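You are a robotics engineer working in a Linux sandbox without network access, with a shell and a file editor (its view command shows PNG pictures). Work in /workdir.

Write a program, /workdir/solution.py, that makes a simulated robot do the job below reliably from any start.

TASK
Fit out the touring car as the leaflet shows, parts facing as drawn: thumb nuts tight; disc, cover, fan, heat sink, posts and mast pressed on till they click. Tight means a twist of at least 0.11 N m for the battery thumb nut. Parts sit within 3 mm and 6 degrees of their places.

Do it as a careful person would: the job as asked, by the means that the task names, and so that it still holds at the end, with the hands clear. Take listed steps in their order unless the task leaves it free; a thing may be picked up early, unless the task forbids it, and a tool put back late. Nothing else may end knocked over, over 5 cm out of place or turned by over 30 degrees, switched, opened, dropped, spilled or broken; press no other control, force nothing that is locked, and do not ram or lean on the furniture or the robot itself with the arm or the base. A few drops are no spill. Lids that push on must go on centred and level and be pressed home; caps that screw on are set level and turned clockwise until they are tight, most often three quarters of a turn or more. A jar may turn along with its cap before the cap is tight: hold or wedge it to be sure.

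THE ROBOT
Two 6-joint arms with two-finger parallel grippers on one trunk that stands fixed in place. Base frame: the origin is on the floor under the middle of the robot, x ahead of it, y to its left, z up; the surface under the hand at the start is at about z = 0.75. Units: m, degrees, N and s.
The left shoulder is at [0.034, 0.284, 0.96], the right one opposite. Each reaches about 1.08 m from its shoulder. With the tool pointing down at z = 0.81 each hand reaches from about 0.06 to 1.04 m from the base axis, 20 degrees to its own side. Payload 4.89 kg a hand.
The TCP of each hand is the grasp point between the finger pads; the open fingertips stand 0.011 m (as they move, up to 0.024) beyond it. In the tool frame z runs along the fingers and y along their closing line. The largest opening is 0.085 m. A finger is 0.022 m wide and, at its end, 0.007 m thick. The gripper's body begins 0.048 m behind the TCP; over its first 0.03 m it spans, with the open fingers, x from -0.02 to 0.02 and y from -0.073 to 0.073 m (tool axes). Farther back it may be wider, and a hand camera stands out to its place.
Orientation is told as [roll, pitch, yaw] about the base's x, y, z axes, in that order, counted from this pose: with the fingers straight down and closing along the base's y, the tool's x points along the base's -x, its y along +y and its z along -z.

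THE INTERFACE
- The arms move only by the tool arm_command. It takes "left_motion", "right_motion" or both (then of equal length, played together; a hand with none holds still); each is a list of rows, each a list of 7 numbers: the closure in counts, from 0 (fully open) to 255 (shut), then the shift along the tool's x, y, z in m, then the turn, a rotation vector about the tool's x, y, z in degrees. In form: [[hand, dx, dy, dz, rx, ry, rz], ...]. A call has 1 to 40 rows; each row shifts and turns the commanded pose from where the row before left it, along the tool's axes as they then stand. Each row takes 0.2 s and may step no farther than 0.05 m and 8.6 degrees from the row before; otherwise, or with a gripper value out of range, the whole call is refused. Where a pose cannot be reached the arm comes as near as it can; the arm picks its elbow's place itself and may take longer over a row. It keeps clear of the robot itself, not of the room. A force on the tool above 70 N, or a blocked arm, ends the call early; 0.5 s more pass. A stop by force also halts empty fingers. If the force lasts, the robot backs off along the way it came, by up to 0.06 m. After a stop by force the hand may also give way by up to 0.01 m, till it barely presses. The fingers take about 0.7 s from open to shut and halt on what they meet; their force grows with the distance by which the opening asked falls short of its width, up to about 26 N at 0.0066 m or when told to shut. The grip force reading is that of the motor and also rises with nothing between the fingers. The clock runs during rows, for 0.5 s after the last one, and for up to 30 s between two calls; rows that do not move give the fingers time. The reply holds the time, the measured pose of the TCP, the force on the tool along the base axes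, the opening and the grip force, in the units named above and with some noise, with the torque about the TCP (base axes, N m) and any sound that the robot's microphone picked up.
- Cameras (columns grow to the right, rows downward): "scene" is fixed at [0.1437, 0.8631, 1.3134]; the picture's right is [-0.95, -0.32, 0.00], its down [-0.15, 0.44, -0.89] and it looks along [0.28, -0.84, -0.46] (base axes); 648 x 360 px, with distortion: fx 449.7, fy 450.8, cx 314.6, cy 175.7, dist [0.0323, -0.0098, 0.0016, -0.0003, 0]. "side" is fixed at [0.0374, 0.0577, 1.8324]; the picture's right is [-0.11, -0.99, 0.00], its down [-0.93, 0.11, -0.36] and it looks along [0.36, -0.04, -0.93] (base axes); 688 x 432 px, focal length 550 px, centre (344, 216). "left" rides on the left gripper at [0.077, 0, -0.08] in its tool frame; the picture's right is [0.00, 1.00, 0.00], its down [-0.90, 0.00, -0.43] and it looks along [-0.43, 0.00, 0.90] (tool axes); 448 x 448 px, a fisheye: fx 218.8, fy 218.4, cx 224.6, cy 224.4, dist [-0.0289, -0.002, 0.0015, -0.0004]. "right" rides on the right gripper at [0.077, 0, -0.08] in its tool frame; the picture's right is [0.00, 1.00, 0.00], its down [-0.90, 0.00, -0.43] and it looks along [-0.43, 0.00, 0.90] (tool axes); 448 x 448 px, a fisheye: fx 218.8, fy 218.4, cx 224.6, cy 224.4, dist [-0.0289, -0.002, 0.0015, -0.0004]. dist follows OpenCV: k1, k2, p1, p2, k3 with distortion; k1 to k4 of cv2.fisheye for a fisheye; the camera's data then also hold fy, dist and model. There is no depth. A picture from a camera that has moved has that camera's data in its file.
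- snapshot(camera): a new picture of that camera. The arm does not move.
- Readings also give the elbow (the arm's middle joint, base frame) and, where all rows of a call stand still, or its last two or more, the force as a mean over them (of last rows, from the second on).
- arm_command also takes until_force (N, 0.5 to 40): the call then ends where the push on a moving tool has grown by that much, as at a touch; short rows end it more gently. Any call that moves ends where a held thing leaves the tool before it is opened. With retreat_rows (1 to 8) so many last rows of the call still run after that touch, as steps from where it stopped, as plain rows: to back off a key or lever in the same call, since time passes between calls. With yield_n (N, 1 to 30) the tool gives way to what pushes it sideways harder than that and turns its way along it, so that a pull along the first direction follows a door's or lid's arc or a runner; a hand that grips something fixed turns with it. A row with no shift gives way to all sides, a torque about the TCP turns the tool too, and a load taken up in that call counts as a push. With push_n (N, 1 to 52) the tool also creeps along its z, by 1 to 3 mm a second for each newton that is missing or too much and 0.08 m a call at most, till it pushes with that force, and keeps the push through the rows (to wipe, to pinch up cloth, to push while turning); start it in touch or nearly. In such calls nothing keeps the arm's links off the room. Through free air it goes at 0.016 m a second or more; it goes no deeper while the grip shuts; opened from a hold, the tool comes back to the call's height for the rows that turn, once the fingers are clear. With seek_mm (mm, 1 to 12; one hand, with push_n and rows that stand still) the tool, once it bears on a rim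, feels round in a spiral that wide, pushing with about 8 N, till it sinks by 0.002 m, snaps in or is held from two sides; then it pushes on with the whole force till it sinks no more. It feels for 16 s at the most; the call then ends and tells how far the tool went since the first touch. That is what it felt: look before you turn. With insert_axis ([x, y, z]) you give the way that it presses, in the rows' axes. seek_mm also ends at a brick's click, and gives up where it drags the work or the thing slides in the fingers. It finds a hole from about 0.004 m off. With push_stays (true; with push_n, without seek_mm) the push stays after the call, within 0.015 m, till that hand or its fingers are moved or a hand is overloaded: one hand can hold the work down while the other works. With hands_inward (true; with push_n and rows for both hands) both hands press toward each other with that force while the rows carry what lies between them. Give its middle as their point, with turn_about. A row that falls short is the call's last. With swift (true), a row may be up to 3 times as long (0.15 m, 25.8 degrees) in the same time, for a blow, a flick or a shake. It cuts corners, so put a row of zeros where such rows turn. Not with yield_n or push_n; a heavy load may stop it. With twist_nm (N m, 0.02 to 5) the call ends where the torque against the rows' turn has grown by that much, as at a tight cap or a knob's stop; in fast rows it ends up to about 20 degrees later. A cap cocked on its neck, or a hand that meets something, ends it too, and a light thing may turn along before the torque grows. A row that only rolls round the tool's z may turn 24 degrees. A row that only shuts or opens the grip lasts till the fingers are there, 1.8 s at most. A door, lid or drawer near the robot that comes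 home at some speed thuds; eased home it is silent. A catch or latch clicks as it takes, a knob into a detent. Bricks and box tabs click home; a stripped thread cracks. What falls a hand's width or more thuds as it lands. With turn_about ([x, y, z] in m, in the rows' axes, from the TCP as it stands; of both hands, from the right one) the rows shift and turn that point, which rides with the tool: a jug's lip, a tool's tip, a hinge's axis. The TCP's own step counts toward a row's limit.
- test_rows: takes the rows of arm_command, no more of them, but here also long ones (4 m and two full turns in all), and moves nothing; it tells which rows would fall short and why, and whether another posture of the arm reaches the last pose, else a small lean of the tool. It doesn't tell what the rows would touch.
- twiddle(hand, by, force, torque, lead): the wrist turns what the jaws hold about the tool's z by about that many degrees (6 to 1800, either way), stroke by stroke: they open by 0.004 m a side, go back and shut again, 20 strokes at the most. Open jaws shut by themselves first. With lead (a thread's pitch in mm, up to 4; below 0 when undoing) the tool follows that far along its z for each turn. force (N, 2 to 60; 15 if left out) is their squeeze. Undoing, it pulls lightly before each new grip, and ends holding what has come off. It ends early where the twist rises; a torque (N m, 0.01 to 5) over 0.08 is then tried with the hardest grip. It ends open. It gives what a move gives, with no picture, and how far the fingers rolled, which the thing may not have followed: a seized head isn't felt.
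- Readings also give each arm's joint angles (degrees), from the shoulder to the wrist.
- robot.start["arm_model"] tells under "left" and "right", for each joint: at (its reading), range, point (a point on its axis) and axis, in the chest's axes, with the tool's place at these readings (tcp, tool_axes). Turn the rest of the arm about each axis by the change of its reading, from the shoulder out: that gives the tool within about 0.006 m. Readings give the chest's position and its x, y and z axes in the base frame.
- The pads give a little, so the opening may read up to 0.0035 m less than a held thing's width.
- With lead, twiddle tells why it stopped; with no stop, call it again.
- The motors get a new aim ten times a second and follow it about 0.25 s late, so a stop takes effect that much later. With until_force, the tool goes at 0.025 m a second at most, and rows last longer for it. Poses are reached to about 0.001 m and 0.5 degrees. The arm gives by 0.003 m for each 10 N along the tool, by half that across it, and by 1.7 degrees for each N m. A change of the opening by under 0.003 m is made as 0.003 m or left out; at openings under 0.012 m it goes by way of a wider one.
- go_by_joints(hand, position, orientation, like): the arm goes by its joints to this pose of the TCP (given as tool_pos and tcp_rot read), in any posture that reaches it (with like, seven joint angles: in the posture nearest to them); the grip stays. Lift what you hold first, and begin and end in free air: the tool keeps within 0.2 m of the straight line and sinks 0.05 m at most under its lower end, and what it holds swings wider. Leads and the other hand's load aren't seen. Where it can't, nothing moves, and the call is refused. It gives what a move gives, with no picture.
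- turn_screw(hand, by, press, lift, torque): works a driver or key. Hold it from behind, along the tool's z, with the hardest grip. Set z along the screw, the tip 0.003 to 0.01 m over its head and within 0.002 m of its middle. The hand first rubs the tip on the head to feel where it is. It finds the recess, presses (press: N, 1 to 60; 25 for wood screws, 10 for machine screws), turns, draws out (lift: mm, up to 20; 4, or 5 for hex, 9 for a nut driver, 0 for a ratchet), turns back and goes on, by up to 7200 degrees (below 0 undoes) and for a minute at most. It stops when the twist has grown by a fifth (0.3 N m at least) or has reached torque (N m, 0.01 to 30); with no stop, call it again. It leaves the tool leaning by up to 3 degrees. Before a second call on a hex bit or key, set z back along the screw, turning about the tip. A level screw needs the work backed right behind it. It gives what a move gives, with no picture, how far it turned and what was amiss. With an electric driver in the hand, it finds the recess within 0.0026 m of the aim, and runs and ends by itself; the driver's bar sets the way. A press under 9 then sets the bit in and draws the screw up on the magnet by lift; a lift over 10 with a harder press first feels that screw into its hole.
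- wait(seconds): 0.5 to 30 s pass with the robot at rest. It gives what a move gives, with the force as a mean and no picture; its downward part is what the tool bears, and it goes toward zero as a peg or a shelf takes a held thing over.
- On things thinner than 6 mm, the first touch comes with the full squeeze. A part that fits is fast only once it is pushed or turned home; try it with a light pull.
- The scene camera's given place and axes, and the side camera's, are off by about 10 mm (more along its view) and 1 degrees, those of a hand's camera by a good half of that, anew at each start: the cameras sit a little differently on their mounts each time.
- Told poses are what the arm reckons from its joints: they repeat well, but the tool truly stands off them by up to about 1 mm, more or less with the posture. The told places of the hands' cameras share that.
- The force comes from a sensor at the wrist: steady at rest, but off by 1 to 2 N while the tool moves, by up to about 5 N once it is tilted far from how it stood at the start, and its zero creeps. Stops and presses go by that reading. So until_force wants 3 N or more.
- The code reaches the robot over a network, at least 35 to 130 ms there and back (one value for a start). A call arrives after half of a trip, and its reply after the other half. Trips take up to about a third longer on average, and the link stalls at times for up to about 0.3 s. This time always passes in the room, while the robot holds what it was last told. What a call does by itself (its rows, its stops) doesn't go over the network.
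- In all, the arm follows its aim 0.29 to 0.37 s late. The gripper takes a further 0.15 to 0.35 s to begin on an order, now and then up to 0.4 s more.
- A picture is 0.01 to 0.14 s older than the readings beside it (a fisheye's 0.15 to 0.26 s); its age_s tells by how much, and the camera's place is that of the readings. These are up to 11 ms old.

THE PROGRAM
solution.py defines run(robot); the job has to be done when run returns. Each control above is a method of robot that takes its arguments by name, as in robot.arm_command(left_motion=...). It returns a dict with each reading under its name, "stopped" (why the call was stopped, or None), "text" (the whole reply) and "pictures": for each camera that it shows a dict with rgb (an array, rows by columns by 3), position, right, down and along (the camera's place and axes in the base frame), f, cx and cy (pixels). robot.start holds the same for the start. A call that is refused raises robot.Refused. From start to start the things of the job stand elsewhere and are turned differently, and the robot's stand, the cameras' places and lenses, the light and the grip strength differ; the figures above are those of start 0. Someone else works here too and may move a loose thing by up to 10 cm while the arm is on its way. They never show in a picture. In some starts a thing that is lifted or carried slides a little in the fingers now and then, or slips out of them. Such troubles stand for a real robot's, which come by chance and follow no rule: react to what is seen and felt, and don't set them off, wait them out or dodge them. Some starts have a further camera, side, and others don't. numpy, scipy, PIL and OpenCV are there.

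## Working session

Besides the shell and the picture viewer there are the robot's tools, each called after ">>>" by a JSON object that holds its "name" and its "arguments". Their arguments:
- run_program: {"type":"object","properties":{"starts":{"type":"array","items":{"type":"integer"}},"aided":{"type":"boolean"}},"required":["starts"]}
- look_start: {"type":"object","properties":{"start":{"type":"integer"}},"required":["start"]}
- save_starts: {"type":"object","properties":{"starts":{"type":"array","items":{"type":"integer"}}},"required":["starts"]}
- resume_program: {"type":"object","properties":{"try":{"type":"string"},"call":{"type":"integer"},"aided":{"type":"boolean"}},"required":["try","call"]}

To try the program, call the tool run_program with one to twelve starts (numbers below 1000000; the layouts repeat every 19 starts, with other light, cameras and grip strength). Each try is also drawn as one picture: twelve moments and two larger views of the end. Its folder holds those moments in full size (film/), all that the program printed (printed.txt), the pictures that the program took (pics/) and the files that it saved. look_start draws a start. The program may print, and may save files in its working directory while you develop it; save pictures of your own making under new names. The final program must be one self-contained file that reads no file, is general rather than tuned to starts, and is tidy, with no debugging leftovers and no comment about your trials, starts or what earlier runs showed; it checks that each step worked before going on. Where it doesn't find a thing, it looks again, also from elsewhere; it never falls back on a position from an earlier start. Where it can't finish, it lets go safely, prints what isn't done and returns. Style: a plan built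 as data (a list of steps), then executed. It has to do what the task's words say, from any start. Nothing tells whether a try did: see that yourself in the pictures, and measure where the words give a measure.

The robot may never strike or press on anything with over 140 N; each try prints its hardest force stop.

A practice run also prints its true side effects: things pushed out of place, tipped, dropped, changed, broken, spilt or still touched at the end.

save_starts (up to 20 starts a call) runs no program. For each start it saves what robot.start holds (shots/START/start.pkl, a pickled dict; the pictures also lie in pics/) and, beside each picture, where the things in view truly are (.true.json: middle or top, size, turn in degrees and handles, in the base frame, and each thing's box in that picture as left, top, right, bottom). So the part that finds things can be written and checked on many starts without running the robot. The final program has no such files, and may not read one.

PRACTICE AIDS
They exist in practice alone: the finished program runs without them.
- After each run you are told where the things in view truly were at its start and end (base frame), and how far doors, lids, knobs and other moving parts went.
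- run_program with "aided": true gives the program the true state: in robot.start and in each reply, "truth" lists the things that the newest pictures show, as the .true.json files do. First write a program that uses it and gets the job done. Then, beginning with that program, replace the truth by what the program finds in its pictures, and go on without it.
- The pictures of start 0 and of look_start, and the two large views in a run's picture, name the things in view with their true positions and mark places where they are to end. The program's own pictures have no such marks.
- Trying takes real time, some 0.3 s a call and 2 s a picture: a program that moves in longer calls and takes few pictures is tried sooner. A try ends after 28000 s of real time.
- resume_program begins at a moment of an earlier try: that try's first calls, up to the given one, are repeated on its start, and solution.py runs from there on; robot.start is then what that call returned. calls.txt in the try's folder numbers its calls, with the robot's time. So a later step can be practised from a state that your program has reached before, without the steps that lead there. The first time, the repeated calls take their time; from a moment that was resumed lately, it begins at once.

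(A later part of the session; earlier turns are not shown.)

```bash
cd /workdir && cat src/70_skills.py
```

```text
# ---------------------------------------------------------------------------------------------
# The plan
# ---------------------------------------------------------------------------------------------

@dataclass
class Joint:
    """How a part is fastened: how far above its seat it may stop before that, and the force that seeks it."""
    resting: float
    highest: float
    force: float


LAID, CLICKED, SCREWED = Joint(0, 2.3, 10), Joint(0, 2.4, 25), Joint(5.3, 6.8, 8)
CLICK_FORCE, NUT_TORQUE, NUT_PITCH = 34, 0.16, 0.8


@dataclass(eq=False)
class Step:
    """A part's seat, how far above that it meets the car and may be let go, and the kinds that lie under it."""
    kind: Kind
    place: tuple
    joint: Joint
    entry: float
    early: float = 0
    after: tuple = ()

    @property
    def seat(self):
        return shift(*self.place)

    def misfit(self, pose):
        """How far a pose is beside the seat, above it and turned from it."""
        offset, axis = pose[:3, 3] - self.place, self.kind.axis
        if axis is None or self.kind.lettering:
            angle = min(angle_between(pose @ like, SAME) for like in self.kind.fits)
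        else:
            angle = tilt_of(self.kind, pose)
        return length(offset[:2]), offset[2], angle

    def is_home(self, pose):
        beside, above, angle = self.misfit(pose)
        return beside < 2.3 and abs(above) < 2 and angle < (4 if self.kind.lettering else 5)

    def is_engaged(self, pose):
        beside, above, angle = self.misfit(pose)
        return beside < 4 and -3 < above < self.joint.highest + self.early + 1 and angle < 12


PLAN = [
    Step(MOTOR, (-73, 32, 47), LAID, entry=11),
    Step(CONTROLLER, (-25, 36, 39.5), LAID, entry=6),
    Step(RECEIVER, (21, 36, 37), LAID, entry=7),
    Step(SERVO, (72, 36, 49.5), LAID, entry=12),
    Step(HEAT_SINK, (-73, 32, 64.3), CLICKED, entry=8, after=(MOTOR,)),
    Step(FAN, (-25, 36, 52.8), CLICKED, entry=4, after=(CONTROLLER,)),
    Step(COVER, (21, 36, 42.7), CLICKED, entry=9, after=(RECEIVER,)),
    Step(DISC, (81.8, 36, 69.7), CLICKED, entry=6, after=(SERVO,)),
    Step(FOAM, (191.6, 0, 38), LAID, entry=31, early=10),
    Step(TRANSPONDER, (85, -36, 35), LAID, entry=4),
    Step(BATTERY, (0, -33, 41.5), LAID, entry=7),
    Step(PLATE, (184, 0, 53.3), LAID, entry=13, early=4, after=(FOAM,)),
    Step(STRAP, (0, -33, 60.3), LAID, entry=14, early=4, after=(BATTERY,)),
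    Step(NUT, (60, -33, 62.7), SCREWED, entry=11, after=(STRAP,)),
    Step(NUT, (-60, -33, 62.7), SCREWED, entry=11, after=(STRAP,)),
    Step(MAST, (-87, -49, 71.8), CLICKED, entry=10),
    Step(POST, (184, 30, 73), CLICKED, entry=10, early=4, after=(PLATE,)),
    Step(POST, (184, -30, 73), CLICKED, entry=10, early=4, after=(PLATE,)),
    Step(POST, (-150, 28, 98.7), CLICKED, entry=10, early=4),
    Step(POST, (-150, -28, 98.7), CLICKED, entry=10, early=4),
]


# ---------------------------------------------------------------------------------------------
# Fitting one part
# ---------------------------------------------------------------------------------------------

MOST_ROUNDS, MOST_TROUBLES = 18, 8


class Fitter:
    """Takes one part to its seat: looks at it, does what its pose calls for, and looks again."""

    def __init__(self, cell, step, part):
        self.cell, self.step, self.part = cell, step, part
        self.arm = self.planner = self.other_arm = None
        self.fast = self.just_seated = self.on_car = False
        self.moves = 0

    def fit(self):
        troubles = 0
        for _ in range(MOST_ROUNDS):
            try:
                if self.advance():
                    return
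            except Trouble as trouble:
                print(f"{self.part.kind.name}: {trouble}")
                note("  TROUBLE", trouble)
                self.get_clear()
                troubles += 1
                if troubles == MOST_TROUBLES:
                    break
        raise Trouble("it did not get home")

    def advance(self):
        """Look at the part and do the next thing for it; tell whether it is fitted."""
        step, part = self.step, self.part
        self.find()
        note("  misfit %.1f %.1f %.1f" % step.misfit(part.pose), "fast" * self.fast)
        if step.is_home(part.pose) and (self.fast or step.joint is LAID):
            return True
        fresh, self.just_seated = self.just_seated, False
        if step.is_engaged(part.pose) and step.joint is SCREWED:
            self.screw()
        elif step.is_engaged(part.pose) and fresh and (step.joint is CLICKED or step.early):
            self.press()
        else:
            self.move()
        return False

    def find(self):
        """Measure the part's pose, after a search if it is not where it was."""
        part = self.part
        for _ in range(3):
            if part.pose is not None:
                if not self.on_car:
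                    self.arm = self.other_arm or self.cell.nearest_arm(part.place)
                self.planner = self.cell.planners[self.arm]
                if self.cell.inspect(self.arm, part, self.on_car):
                    part.mirages.clear()
                    return
                part.mirages.append(part.place)
            self.on_car, self.other_arm = False, None
            self.cell.search(part)
        raise Trouble("it cannot be made out")

    def move(self):
        """Carry the part to its seat or to a place that is better to take it from; failing that, drag it."""
        step, part = self.step, self.part
        heights = step.joint.resting + np.linspace(0, step.early, 3 if step.early else 1)
        grip = plan_move(self.planner, part, OnSeat(part.kind, step.seat, heights), self.moves)
        self.on_car, self.other_arm = False, None
        if grip is None:
            return self.drag()
        note(f"  grip {self.arm.side} seats={grip.seats} c{grip.cost:.1f} {slant((part.pose @ grip.hold)[:3, 2]):.0f}/"
             f"{slant((grip.goal @ grip.hold)[:3, 2]):.0f} w{grip.width:.0f}+{grip.opening - grip.width:.0f}/{grip.release - grip.width:.0f} to {show_pose(grip.goal)}")
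        origin = part.pose
        part.bad_grips.append(origin @ grip.hold)
        if not self.take(grip):
            return
        try:
            self.insert(grip) if grip.seats else self.set_down(grip, grip.goal, grip.release)
        except Trouble:
            if self.holds(grip):
                self.set_down(grip, origin, grip.opening)
            else:
                part.pose = self.arm.tool @ inverse(grip.hold)
                part.pose[2, 3] = self.cell.scene.tops(part)(part.place) + 8
            raise
        part.bad_grips.pop()
        self.moves += 1

    def holds(self, grip):
        squash = 15 if self.part.kind is FOAM else 3.6
        return -squash < self.arm.opening - grip.width < 3 and self.arm.opening > 1

    def reach(self, tool, opening, standoff):
        """Bring the empty hand to where it can advance straight to a pose."""
        self.cell.set_opening(self.arm, opening)
        way = self.planner.approach(tool, standoff)
        self.arm.follow(way + [way[-1], tool @ shift(z=-standoff)])

    def back_off(self, distance=28):
        tool = self.arm.tool @ shift(z=-distance)
        self.arm.follow([tool, tool, raised(tool, 30)], 8)

    def take(self, grip):
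        """Grip the part and lift it; tell whether it came, which one that has clicked home does not."""
        arm, part = self.arm, self.part
        tool = part.pose @ grip.hold
        depth = fingertip(grip.width) - moved(inverse(grip.hold), part.kind.solid.corners)[:, 2].min()
        self.reach(tool, max(grip.opening, 12.5), min(depth, 40) + 12)
        left = arm.feel(tool, force=6)
        if left > 3:
            self.back_off()
            raise Trouble("the fingers met something on their way to it")
        arm.set_opening(0)
        note(f"  took: left {left:.1f} width {arm.opening:.1f}/{grip.width:.1f} {arm.read('contact_force')}")
        if not self.holds(grip):
            arm.set_opening(max(grip.opening, 12.5))
            self.back_off()
            raise Trouble("the fingers did not close on it")
        x, _, z, _, angle, _ = twist_between(tool, arm.tool)
        grip.hold = grip.hold @ shift(x, 0, z) @ turn(Y, angle)
        out, home = self.planner.way_out(part), self.step.is_home(part.pose)
        if arm.feel(out, force=5 if home else 14) > 6:
            arm.set_opening(max(grip.opening, 12.5))
            self.back_off()
            self.fast = self.on_car = home
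            if home:
                return False
            raise Trouble("it did not come free")
        self.fast = False
        return True

    def carry(self, grip, pose):
        """Bring the held part to a pose in free air."""
        arm, load = self.arm, (self.part, grip.hold)
        arm.follow([raised(arm.tool, 25)], 12)
        arm.follow(self.planner.route(pose @ grip.hold, load))
        if not self.holds(grip):
            raise Trouble("it slipped out of the fingers")

    def set_down(self, grip, pose, opening):
        self.carry(grip, raised(pose, 25))
        left = self.arm.feel(pose @ grip.hold, force=3)
        note(f"  down: left {left:.1f}")
        self.part.pose = self.arm.tool @ inverse(grip.hold)
        self.arm.set_opening(max(opening, 12.5))
        self.back_off()

    def check_hold(self, grip):
        """See how the part sits in the fingers, and whether it can still be seated so."""
        arm, part, things = self.arm, self.part, self.cell.scene.things(self.part)
        view = arm.picture()
        KEEP("hand", Part(part.kind, arm.tool @ inverse(grip.hold)), [view])
        hold = Finder(part.kind, [Evidence(view, things)], things).in_fingers(view.tool, grip.hold)
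        if hold is not grip.hold:
            grip.hold, tool = hold, grip.goal @ hold
            cloud = self.cell.scene.cloud(tool[:3, 3], part)
            if self.planner.joints(tool) is None or headroom(tool, cloud, hand_blocks(grip.width, grip.release), 0) < -1:
                raise Trouble("it slid in the fingers")

    def insert(self, grip):
        """Lower the held part into its seat by touch, and press it till it clicks if it is to."""
        arm, step, joint = self.arm, self.step, self.step.joint
        seat, snaps = placed(grip.goal, step.place), arm.snaps
        early = grip.goal[2, 3] - step.place[2] - joint.resting

        def height():
            return (arm.tool @ inverse(grip.hold))[2, 3] - step.place[2]

        def is_in():
            note(f"  at {(arm.tool @ inverse(grip.hold))[:3, 3] - step.place}")
            return arm.snaps > snaps or height() < joint.highest + early

        self.carry(grip, raised(seat, step.entry + 28))
        for reach in (3, 5):
            self.check_hold(grip)
            arm.feel(raised(seat, step.entry + 4) @ grip.hold)
            arm.feel(raised(grip.goal, -0.5 if early else -2) @ grip.hold, stride=2)
            if not is_in():
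                arm.push(joint.force, seek_mm=reach)
            if is_in():
                break
            arm.feel(raised(arm.tool, step.entry + 28 - height()), force=12)
            if not self.holds(grip):
                raise Trouble("it slipped out of the fingers")
        else:
            raise Trouble("it did not go in")
        if joint is CLICKED and not early and arm.snaps == snaps:
            arm.push(joint.force + 3)
        self.fast = arm.snaps > snaps
        if early and not self.fast and height() < early - 2:
            arm.feel(raised(arm.tool, early - height()))
        self.part.pose = raised(seat, 0 if self.fast else joint.resting)
        self.on_car = self.just_seated = True
        arm.set_opening(max(grip.release, 12.5))
        self.back_off()

    def press(self):
        """Press the part home with the shut fingertips."""
        arm, step, part, snaps = self.arm, self.step, self.part, self.arm.snaps
        tools = presses(self.planner, part, max(step.misfit(part.pose)[1], 0) + 1)
        if not tools:
            raise Trouble("there is no room to press on it")
        self.reach(tools[0], 0, 10)
        if arm.feel(raised(tools[0], -step.early - 4), stride=2) > 1.5:
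            arm.push(CLICK_FORCE if step.joint is CLICKED else 6)
        note(f"  pressed {(arm.tool - tools[0])[:3, 3]}")
        self.fast |= arm.snaps > snaps
        part.pose = placed(part.pose, step.place)
        self.back_off(12)

    def screw(self):
        """Turn a nut that sits on its stud till it is tight."""
        arm, step, part = self.arm, self.step, self.part
        tip = np.array([*step.place[:2], max(part.place[2], step.place[2]) - 3 + fingertip(16)])
        tools = [hand_pose(tip, spin) for spin in range(0, 360, 15)]
        postures = [(tool, self.planner.joints(tool)) for tool in tools]
        tool, _ = min(((tool, angles) for tool, angles in postures if angles is not None),
                      key=lambda posture: abs(posture[1][-1] + 80))
        self.reach(tool, 24, 20)
        if arm.feel(tool) < 3:
            for _ in range(4):
                stopped = arm.twiddle(1080, NUT_TORQUE, NUT_PITCH)
                note(f"  twiddled {(arm.tool - tool)[:3, 3]} {stopped}")
                if stopped or arm.tool[2, 3] - fingertip(16) < step.place[2] - 5.5:
                    self.fast = "torque asked for" in str(stopped)
                    break
        part.pose = placed(part.pose, step.place)
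        arm.set_opening(24)
        self.back_off()

    def drag(self):
        """Slide the part into the open under the shut fingertips, or leave it to the other arm."""
        arm, part = self.arm, self.part
        try:
            tool, offset = plan_drag(self.planner, part)
        except Trouble:
            self.other_arm = self.planner.other if self.planner.other in self.cell.sighted else None
            raise
        note(f"  drag {offset} slant {slant(tool[:3, 2]):.0f}")
        self.reach(tool, 0, 10)
        if arm.feel(raised(tool, -4), force=3, stride=2) > 1:
            arm.push(5, [shift(*offset) @ arm.tool])
            part.pose = shift(*offset) @ part.pose
        self.back_off(12)

    def get_clear(self):
        """Let go and lift the hand off the work."""
        arm = self.arm
        if arm:
            with suppress(Trouble):
                if arm.counts == counts_for(0) and arm.opening > 1:
                    arm.feel(raised(arm.tool, -150), force=3)
                    arm.set_opening(min(arm.opening + 6, WIDE_OPEN))
                    self.back_off()
                arm.feel(raised(arm.tool, max(120 - arm.tool[2, 3], 5)), force=15)


def run(robot):
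    scene = Scene([Part(step.kind) for step in PLAN])
    cell, to_do = Cell(robot, scene), list(PLAN)
    try:
        cell.get_bearings()
        note("missing", [part.kind.name for part in scene.parts if part.pose is None])
        for step in PLAN:
            if any(other.kind in step.after for other in to_do):
                continue
            note(step.kind.name)
            part = min((part for part in scene.parts if part.kind is step.kind and not part.fitted),
                       key=lambda part: np.inf if part.pose is None else length(part.place - step.place))
            with suppress(Trouble):
                Fitter(cell, step, part).fit()
                part.fitted = True
                to_do.remove(step)
    except Trouble as trouble:
        print(trouble)
    for arm in cell.arms:
        with suppress(Trouble):
            cell.park(arm)
    for step in to_do:
        print(f"not done: the {step.kind.name} at x = {step.place[0]}, y = {step.place[1]} mm on the car")
    if not to_do:
        print("all parts are fitted")
```

```bash
cd /workdir && cat src/10_geometry.py src/20_models.py
```

```text
"""Fit out the touring car as its leaflet shows.

Every part, the car and the hand are modelled as unions of convex prisms. The hand cameras find
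the models in the room, a planner picks grips that clear the surroundings, and each part is
seated by touch and then checked by eye. Lengths are in millimetres, angles in degrees and poses
are 4 x 4 matrices.
"""
from contextlib import suppress
from dataclasses import dataclass, field
from functools import cached_property, lru_cache
from itertools import product

import cv2
import numpy as np
from scipy.ndimage import gaussian_filter
from scipy.spatial.transform import Rotation

cv2.setNumThreads(1)

# ---------------------------------------------------------------------------------------------
# Poses and solids
# ---------------------------------------------------------------------------------------------

X, Y, Z = np.eye(3)
SAME = np.eye(4)


def pose_of(rotation, position):
    pose = np.eye(4)
    pose[:3, :3], pose[:3, 3] = rotation, position
    return pose


def shift(x=0.0, y=0.0, z=0.0):
    return pose_of(np.eye(3), (x, y, z))


def turn(axis, degrees=1.0):
    return pose_of(cv2.Rodrigues(np.radians(degrees) * np.asarray(axis, float))[0], 0)


def inverse(pose):
    return pose_of(pose[:3, :3].T, -pose[:3, 3] @ pose[:3, :3])


def moved(pose, points):
    return points @ pose[:3, :3].T + pose[:3, 3]


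def placed(pose, position):
    return pose_of(pose[:3, :3], position)


def rotation_vector(pose):
    return Rotation.from_matrix(pose[:3, :3]).as_rotvec(degrees=True)


def angle_between(a, b):
    cosine = ((a[:3, :3] * b[:3, :3]).sum() - 1) / 2
    return float(np.degrees(np.arccos(np.clip(cosine, -1, 1))))


def length(vectors):
    return np.sqrt(np.einsum("...i,...i->...", vectors, vectors))


def unit(vectors):
    return vectors / (length(vectors)[..., None] + 1e-12)


def spread(count):
    """The middles of so many equal pieces of the range from 0 to 1."""
    count = max(1, int(round(count)))
    return (np.arange(count) + 0.5) / count


@dataclass
class Prism:
    """A convex, anticlockwise outline drawn out along the z axis of a frame."""
    paint: str
    outline: np.ndarray
    span: tuple
    frame: np.ndarray

    @cached_property
    def corners(self):
        rings = [np.c_[self.outline, np.full(len(self.outline), z)] for z in self.span]
        return moved(self.frame, np.array(rings))

    @cached_property
    def normals(self):
        sides = unit(np.roll(self.outline, -1, 0) - self.outline)
        local = np.vstack([np.c_[sides[:, 1], -sides[:, 0], 0 * sides[:, 0]], -Z, Z])
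        return local @ self.frame[:3, :3].T

    @cached_property
    def offsets(self):
        low, high = self.corners
        return (self.normals * np.vstack([low, low[0], high[0]])).sum(1)

    def edges(self):
        """Each edge as its two ends and the normals of its two faces."""
        (low, high), normals, count = self.corners, self.normals, len(self.outline)
        for i in range(count):
            yield low[i], high[i], normals[i], normals[(i - 1) % count]
            yield low[i], low[(i + 1) % count], normals[i], normals[-2]
            yield high[i], high[(i + 1) % count], normals[i], normals[-1]

    def skin(self, step):
        """Points on the faces about a step apart, as rows of place, normal and area."""
        (low, high), rows = self.corners, []
        rise = high[0] - low[0]
        for a, b, normal in zip(low, np.roll(low, -1, 0), self.normals):
            shares = list(product(spread(length(b - a) / step), spread(length(rise) / step)))
            area = length(b - a) * length(rise) / len(shares)
            rows += [[*(a + u * (b - a) + v * rise), *normal, area] for u, v in shares]
        least, size = self.outline.min(0), np.ptp(self.outline, axis=0)
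        grid = least + size * np.array(list(product(*map(spread, size / step))))
        area = size.prod() / len(grid)
        for z, normal in zip(self.span, self.normals[-2:]):
            points = moved(self.frame, np.c_[grid, np.full(len(grid), z)])
            inside = (points @ self.normals[:-2].T <= self.offsets[:-2] + 1e-6).all(1)
            rows += [[*point, *normal, area] for point in points[inside]]
        return np.array(rows)


def extent(size):
    """A pair of bounds as it stands, or a size centred on zero."""
    return tuple(sorted(size)) if np.ndim(size) else (-size / 2, size / 2)


def slab(paint, outline, z, frame=SAME):
    return Prism(paint, np.array(outline, float), extent(z), frame)


def box(paint, x, y, z, frame=SAME):
    (x0, x1), (y0, y1) = extent(x), extent(y)
    return slab(paint, [(x0, y0), (x1, y0), (x1, y1), (x0, y1)], z, frame)


def arc(x, y, radius, start, end, count):
    angles = np.radians(start + (end - start) * spread(count))
    radius *= 1 + np.radians((end - start) / count) ** 2 / 12
    return list(np.c_[x + radius * np.cos(angles), y + radius * np.sin(angles)])


def rod(paint, diameter, z, frame=SAME):
    return slab(paint, arc(0, 0, diameter / 2, 0, 360, 12 if diameter < 10 else 20), z, frame)


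class Solid:
    """A union of prisms, with what is needed to draw it, fit it and keep clear of it."""

    def __init__(self, prisms, step=1.5):
        self.prisms, self.step = prisms, step
        self.normals = np.vstack([p.normals for p in prisms])
        self.offsets = np.concatenate([p.offsets for p in prisms])
        self.sizes = np.array([len(p.offsets) for p in prisms])
        self.paints = np.array([p.paint for p in prisms])
        corners = [p.corners.reshape(-1, 3) for p in prisms]
        self.middles = np.array([c.mean(0) for c in corners])
        self.radii = np.array([length(c - c.mean(0)).max() for c in corners])
        self.corners = np.vstack(corners)
        self.radius = length(self.corners).max()

    def clearance(self, points):
        """How far the points are outside the solid, at least; below zero inside."""
        gaps = points @ self.normals.T - self.offsets
        return np.maximum.reduceat(gaps, np.cumsum(self.sizes) - self.sizes, -1).min(-1)

    def cast(self, origin, rays):
        """Where unit rays from one origin first meet the solid: distance, prism and normal."""
        count = len(rays)
        axis, towards = unit(rays.sum(0)), self.middles - origin
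        cone = np.arccos(np.clip((rays @ axis).min(initial=1), -1, 1))
        widths = np.arcsin(np.minimum(self.radii / length(towards), 1))
        near = np.arccos(np.clip(unit(towards) @ axis, -1, 1)) < cone + widths
        near |= length(towards) < self.radii
        if not count or not near.any():
            return np.full(count, np.inf), np.zeros(count, int), np.zeros((count, 3))
        faces, sizes = np.repeat(near, self.sizes), self.sizes[near]
        normals, starts = self.normals[faces], np.cumsum(sizes) - sizes
        slopes = (normals @ rays.T + 1e-9).astype(np.float32)
        depths = (self.offsets[faces] - normals @ origin).astype(np.float32)[:, None] / slopes
        entries = np.where(slopes < 0, depths, -np.inf)
        enter = np.maximum.reduceat(entries, starts)
        leave = np.minimum.reduceat(np.where(slopes > 0, depths, np.inf), starts)
        enter[(enter > leave) | (enter < 0)] = np.inf
        distance = enter.min(0)
        return distance, np.flatnonzero(near)[enter.argmin(0)], normals[(entries == distance).argmax(0)]

    @cached_property
    def edges(self):
        """Points on the edges, as rows of place, direction and the normals of both faces."""
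        rows = np.array([[*(a + share * (b - a)), *unit(b - a), *first, *second]
                         for prism in self.prisms for a, b, first, second in prism.edges()
                         if length(b - a) > 0.6 for share in spread(length(b - a) / self.step)])
        return rows[self.outermost(rows[:, :3], -0.3)]

    def outermost(self, points, least):
        pieces = np.array_split(points, 1 + len(points) // 1000)
        return np.concatenate([self.clearance(piece) > least for piece in pieces])

    @lru_cache(maxsize=None)
    def skin(self, step):
        """The outer surface, as rows of place, normal and area, and the paint of each row."""
        pieces = [prism.skin(step) for prism in self.prisms]
        rows, paints = np.vstack(pieces), np.repeat(self.paints, [len(p) for p in pieces])
        outer = self.outermost(rows[:, :3] + 0.02 * rows[:, 3:6], 0) & (rows[:, 6] > 0.05 * step ** 2)
        return rows[outer], paints[outer]

    @cached_property
    def cloud(self):
        return np.vstack([self.edges[:, :3], self.skin(self.step)[0][:, :3]])


# ---------------------------------------------------------------------------------------------
# The parts, each in a frame that is level and faces forward when the part is seated
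# ---------------------------------------------------------------------------------------------

ALONG_X, ALONG_Y = turn(Y, 90), turn(X, -90)
TWO_WAYS = [SAME, turn(Z, 180)]
FOUR_WAYS = [turn(Z, angle) for angle in range(0, 360, 90)]
ANY_WAY = [turn(Z, angle) for angle in range(0, 360, 15)]
EITHER_FACE = [SAME, turn(X, 180)]


@dataclass
class Handle:
    """Two opposite patches for the pads, a width apart along the y axis of a frame."""
    frame: np.ndarray
    width: float
    size: tuple
    round: bool = False


def flats(x, y, z, axes="xyz"):
    """The handles of a box, closed on along the named axes."""
    bounds = np.array([extent(x), extent(y), extent(z)], float)
    sizes, centre = np.ptp(bounds, axis=1), shift(*bounds.mean(1))
    frames = {"x": (turn(Z, 90), [1, 0, 2]), "y": (SAME, [0, 1, 2]), "z": (turn(X, 90), [0, 2, 1])}
    return [Handle(centre @ frame, sizes[b], (sizes[a], sizes[c])) for frame, (a, b, c) in map(frames.get, axes)]


def rounds(diameter, z, frame=SAME):
    """The handles of a cylinder, closed on across its axis."""
    low, high = extent(z)
    return [Handle(frame @ shift(z=(low + high) / 2) @ spin, diameter, (0, high - low), True)
            for spin in ANY_WAY[:12]]


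def face(z):
    """The thin span of something printed on a face at this height."""
    return z, z + np.sign(z) * 0.05


def stadium(paint, width, span, z, frame=SAME):
    centre = (span - width) / 2
    return slab(paint, arc(0, centre, width / 2, 0, 180, 8) + arc(0, -centre, width / 2, 180, 360, 8), z, frame)


def rim(paint, x, y, wall, z, frame=SAME):
    """Four walls round an opening of x by y."""
    return ([box(paint, (side * x / 2, side * (x / 2 + wall)), y + 2 * wall, z, frame) for side in (1, -1)]
            + [box(paint, x, (side * y / 2, side * (y / 2 + wall)), z, frame) for side in (1, -1)])


@dataclass(eq=False)
class Kind:
    """A kind of part: its shape, the paints that give it away, the turns that keep its shape, and its handles."""
    name: str
    prisms: list
    marks: tuple
    turns: list
    handles: list
    lettering: tuple = ()

    @cached_property
    def solid(self):
        return Solid(self.prisms)

    @cached_property
    def axis(self):
        """The axis of a round part."""
        return unit(rotation_vector(self.turns[2])) if len(self.turns) >= len(ANY_WAY) else None

    @property
    def fits(self):
        """The turns in which the part may be fitted: lettering round it has to face up."""
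        return [SAME] if self.lettering else self.turns


MOTOR = Kind(
    "motor",
    [rod("ivory", 34.5, (17.5, 25), ALONG_Y), rod("steel", 36, (8.5, 17.5), ALONG_Y),
     rod("teal", 36, (-17.3, 8.5), ALONG_Y), rod("steel", 36, (-25, -17.3), ALONG_Y),
     rod("steel", 3, (-29.5, -25), ALONG_Y), rod("brass", 10.5, (-35, -29.5), ALONG_Y)],
    ("teal",), [turn(Y, angle) for angle in range(0, 360, 15)],
    rounds(36, (-25, 17), ALONG_Y) + flats(12, (-35, 25), 12, "y"), lettering=((-68, -60), (-51, -33), (-23, 71)))
CONTROLLER = Kind(
    "speed controller",
    [box("yellow", 34, 32, (-10.5, 4.3)), box("black", 32, 30.5, (4.3, 7.5))]
    + rim("black", 26.4, 26.4, 2.4, (7.5, 10.5)),
    ("yellow",), TWO_WAYS, flats(34, 32, (-10.5, 4.3), "xy") + flats(32, 30, 21, "z"))
RECEIVER = Kind(
    "receiver",
    [box("cream", 30, 22, 16), box("green", 25, 17.5, face(8))],
    ("green", "cream"), TWO_WAYS, flats(30, 22, 16))
SERVO = Kind(
    "servo",
    [box("black", 40, 20, (-20.5, -12.5)), box("ruby", 40, 20, (-12.5, 4.3)), box("black", 40, 20, (4.3, 12.3)),
     rod("black", 15.5, (12.3, 15.3), shift(9.8)), rod("brass", 5, (15.3, 20.5), shift(9.8))],
    ("ruby",), [SAME], flats(40, 20, (-20.5, 12.3), "xy"))
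HEAT_SINK = Kind(
    "heat sink",
    [box("purple", 6.2, 26, (18.4, 20.8), shift(z=-17) @ turn(Y, angle)) for angle in (-51, -34, -17, 0, 17, 34, 51)]
    + [box("purple", 1.4, 26, (np.sqrt(20 ** 2 - x ** 2) - 17, 8), shift(x)) for x in range(-14, 15, 4)]
    + [box("purple", (side * 16.2, side * 18.5), 26, (-7.8, 8)) for side in (1, -1)],
    ("purple",), TWO_WAYS, flats(37, 26, 16, "x") + flats(37, 26, (-2, 8), "y"))
FAN = Kind(
    "fan",
    [box("black", 25, 25, 11), rod("amber", 22, face(5.5)), rod("black", 9.6, face(5.55))],
    ("amber", "black"), FOUR_WAYS, flats(25, 25, 11))
COVER = Kind(
    "cover",
    [box("blue", 37, 29, (4, 6.5))] + rim("blue", 31.4, 23.4, 2.8, (-6.5, 4)),
    ("blue",), TWO_WAYS, flats(37, 29, 13))
DISC = Kind(
    "disc",
    [rod("white", 20, 9), rod("shade", 6, face(-4.5))],
    ("white",), ANY_WAY, rounds(20, 9) + flats(15, 15, 9, "z"))
FOAM = Kind(
    "foam bumper",
    [slab("foam", [(18, -25), (18, 25)] + arc(-5.6, 53.3, 12.6, 25, 180, 5) + arc(-5.6, -53.3, 12.6, 180, 335, 5),
          18)]
    + [rod("shade", 7, face(z), shift(-7.6, y)) for y in (30, -30) for z in (9, -9)],
    ("foam",), EITHER_FACE, flats(36, 50, 18, "xz"))
TRANSPONDER = Kind(
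    "transponder",
    [box("coral", 17, 24, 12), box("white", 14, 14, face(6))],
    ("coral",), TWO_WAYS, flats(17, 24, 12))
BATTERY = Kind(
    "battery",
    [box("black", 96, 47, 25), box("teal", 80, 38, face(12.5)), box("white", (3.8, 37.3), 31, face(12.55))],
    ("teal",), [SAME], flats(96, 47, 25, "yz"))
PLATE = Kind(
    "bumper plate",
    [stadium("orange", 18, 78, (-6, -3.2)), box("orange", 6.6, 27, (-3.2, 6))]
    + [rod("shade", 7.3, (-6.05, -3.15), shift(0, y)) for y in (30, -30)],
    ("orange",), TWO_WAYS,
    flats(6.6, 27, (-3.2, 6), "xy") + flats(18, 60, (-6, -3.2), "x")
    + flats(18, (15, 39), (-6, -3.2), "z") + flats(18, (-39, -15), (-6, -3.2), "z"))
STRAP = Kind(
    "strap",
    [stadium("red", 18, 138, (-6, -3.2), turn(Z, 90)), box("red", 55.5, 7, (-3.2, 6))]
    + [rod("shade", 5.5, (-6.05, -3.15), shift(x)) for x in (60, -60)],
    ("red",), TWO_WAYS,
    flats(55.5, 7, (-3.2, 6), "yx") + flats(120, 18, (-6, -3.2), "y")
    + flats((29, 55), 18, (-6, -3.2), "z") + flats((-55, -29), 18, (-6, -3.2), "z"))
MAST = Kind(
    "mast",
    [rod("black", 11.5, (-42.5, -27)), rod("green", 3, (-27, 35.5)), rod("black", 4.6, (35.5, 42.5))],
    ("green",), ANY_WAY, rounds(11.5, (-42.5, -27)) + rounds(3.4, (-27, -12)))
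NUT = Kind(
    "thumb nut",
    [rod("brass", 16, 11), rod("shade", 5, 11.1)],
    ("brass",), [spin @ flip for spin in ANY_WAY for flip in EITHER_FACE], rounds(16, 11) + flats(12, 12, 11, "z"))
POST = Kind(
    "post",
    [rod("white", 13, (-23, -8)), rod("white", 7, (-8, 23)), rod("white", 14, (10.3, 12.4)),
     rod("shade", 7.5, face(-23))],
    ("white",), ANY_WAY, rounds(13, (-23, -8)) + rounds(7, (12.4, 23)) + flats(8, 8, 46, "z"))


# ---------------------------------------------------------------------------------------------
# The car and its bench, in the car's frame: x forward, y left, z up from the board it stands on
# ---------------------------------------------------------------------------------------------

TABLE_TOP, DECK_TOP, WALL_X = -16.0, 29.0, -660.0
BOARD = (-399, 399), (-106, 202)
MAT = (-115, 335), (-276, 223)
TABLE = (-660, 660), (-600, 263)
BAYS = [(85, -36, 17, 24, 33), (0, -33, 96, 47, 36), (72, 36, 40, 20, 41), (21, 36, 30, 22, 36),
        (-25, 36, 34, 32, 35), (-73, 32, 36, 50, 40)]
BAY_PLAY, BAY_WALL = 1.4, 3.0


def mirrored(half):
    """A whole outline from its left half."""
    return half + [(x, -y) for x, y in half[::-1]]


def car_prisms():
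    prisms = [box("stand", 174, 126, (0, DECK_TOP)), box("stand", (-156, 190), 30, (0, 26)),
              box("stand", (170, 190), 66, (0, 26)),
              box("dark", 200, 116, (26, DECK_TOP)), box("dark", (-156, 170), 46, (26, DECK_TOP)),
              slab("dark", mirrored([(196, 42), (192, 51), (182, 52), (167, 38)]), (26, DECK_TOP)),
              box("dark", (-158, -139), 72, (72, 75.5)),
              rod("blue", 5, 220, shift(0, 3, 34.3) @ ALONG_X), rod("steel", 4.5, (DECK_TOP, 38.8), shift(-87, -49))]
    for x, y, long, wide, top in BAYS:
        prisms += rim("steel", long + BAY_PLAY, wide + BAY_PLAY, BAY_WALL, (DECK_TOP, top), shift(x, y))
    for side in (1, -1):
        prisms += [rod("steel", 6.4, (DECK_TOP, 60), shift(184, side * 30)),
                   rod("steel", 6.4, (75.5, 85.2), shift(-150, side * 28)),
                   rod("blue", 8.5, (DECK_TOP, 54), shift(side * 60, -33)),
                   rod("steel", 4.5, (54, 68), shift(side * 60, -33)),
                   box("dark", (side * 110, side * 145), 36, (DECK_TOP, 64)),
                   box("dark", (side * 134, side * 139), 76, (64, 89.3)),
                   slab("dark", mirrored([(147, 20), (135, 69), (108, 69)]), (26, 38), turn(Z, 90 - 90 * side)),
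                   box("dark", (side * 120, side * 138), 138, (38, 67))]
        for end in (1, -1):
            prisms += [box("stand", (end * 99, end * 106), (side * 26, side * 44), (0, DECK_TOP)),
                       rod("dark", 63, (side * 69, side * 93), shift(end * 128, 0, 50.3) @ ALONG_Y),
                       rod("dark", 15, 54, shift(end * 124, side * 42, 62) @ turn((side * 20, -end * 14, 0)))]
    return prisms


CAR = Solid(car_prisms(), step=2)
FIXTURES = Solid(rim("cream", 37.4, 51.4, BAY_WALL, (0, 6), shift(-254, -51))
                 + [rod("cream", 6, (0, 5), shift(x, y)) for x in (265, 345) for y in (123, 173)])
BIN = Solid([box("white", (420, 690), (-355, 11), (TABLE_TOP, 80)), box("teal", (445, 670), (-335, -10), (80, 110))],
            step=6)
LEAFLET = Solid([box("white", 420, (0, 297), (-3, 0), shift(z=1) @ turn(Z, 180) @ turn(X, 61)),
                 box("white", 420, (-194, -4), (-3, 0))], step=6)
BOARD_TOP = Solid([box("board", *BOARD, (-0.1, 0))], step=6)
BAY_TOPS = Solid(
    [box(paint, long + BAY_PLAY + grow, wide + BAY_PLAY + grow, (top - 0.1, top + lift), shift(x, y))
     for x, y, long, wide, top in BAYS for paint, grow, lift in (("steel", 2 * BAY_WALL, 0), ("dark", 0, 0.02))],
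    step=3)
WHEELS = Solid([prism for prism in CAR.prisms if prism.corners[..., 2].max() > 62])


def within(points, bounds, margin=0.0):
    (x0, x1), (y0, y1) = bounds
    x, y = points[..., 0], points[..., 1]
    return (x > x0 + margin) & (x < x1 - margin) & (y > y0 + margin) & (y < y1 - margin)


def ground(points):
    """The height of the board or the table under these points."""
    return np.where(within(points, BOARD), 0.0, TABLE_TOP)


# ---------------------------------------------------------------------------------------------
# The hand, in its tool frame
# ---------------------------------------------------------------------------------------------

WIDE_OPEN, PAD_WIDTH, PAD_LENGTH = 85.0, 22.0, 37.5


def counts_for(opening):
    return float(np.interp(opening, [0, 13.2, 28.2, 52.3, 85.1], [255, 215, 170, 100, 0]))


def fingertip(opening):
    """How far the fingertips stand beyond the grasp point at this opening."""
    return np.sqrt(57.5 ** 2 - (opening / 2 - 5.7) ** 2) - 33.2


def hand_blocks(narrow, wide):
    """The hand between two openings as blocks that run back from a front.

    Each row holds the bounds in x, the bounds in the distance from the middle along y, the front
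    along z, and the room that the block needs beyond the usual margin.
    """
    inner, outer, tip = narrow / 2, wide / 2, fingertip(narrow)
    return np.array([(-11, 11, inner, outer + 7, tip, 0),
                     (-7.5, 7.5, inner, outer + 13.6, tip - 4, 0),
                     (-18, 18, inner + 1, outer + 24, tip - 37, 0),
                     (-15, 15, inner + 1, outer + 34, tip - 44, 0),
                     (-15, 15, inner + 1, min(outer + 39, 74), tip - 55, 0.5),
                     (-20, 20, 0, max(outer + 33, 64), -48, 1.5),
                     (-40, 40, 0, 45, -78, 4),
                     (-52, 52, 0, 52, -135, 6),
                     (0, 100, 0, 22, -62, 5)])


@lru_cache(maxsize=None)
def finger_pads(opening):
    tip = fingertip(opening)
    outline = arc(6.2, tip - 4.5, 4.5, 0, 90, 4) + arc(-6.8, tip - 4.5, 4.5, 90, 180, 4)
    outline += [(-11.3, tip - PAD_LENGTH), (10.7, tip - PAD_LENGTH)]
    return Solid([slab("dark", outline, (side * (opening / 2 + 0.15), side * (opening / 2 + 6.8)), turn(X, 90))
                  for side in (1, -1)])


@lru_cache(maxsize=None)
def hand_solid(opening):
    """What of the hand can stand in its camera's way."""
    return Solid([box("dark", (x0 - 0.5, x1 + 0.5), (side * near, side * (far + 0.5)), (-110, front + 0.5))
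                  for x0, x1, near, far, front, _ in hand_blocks(opening, opening)[:7] for side in (1, -1)])
```

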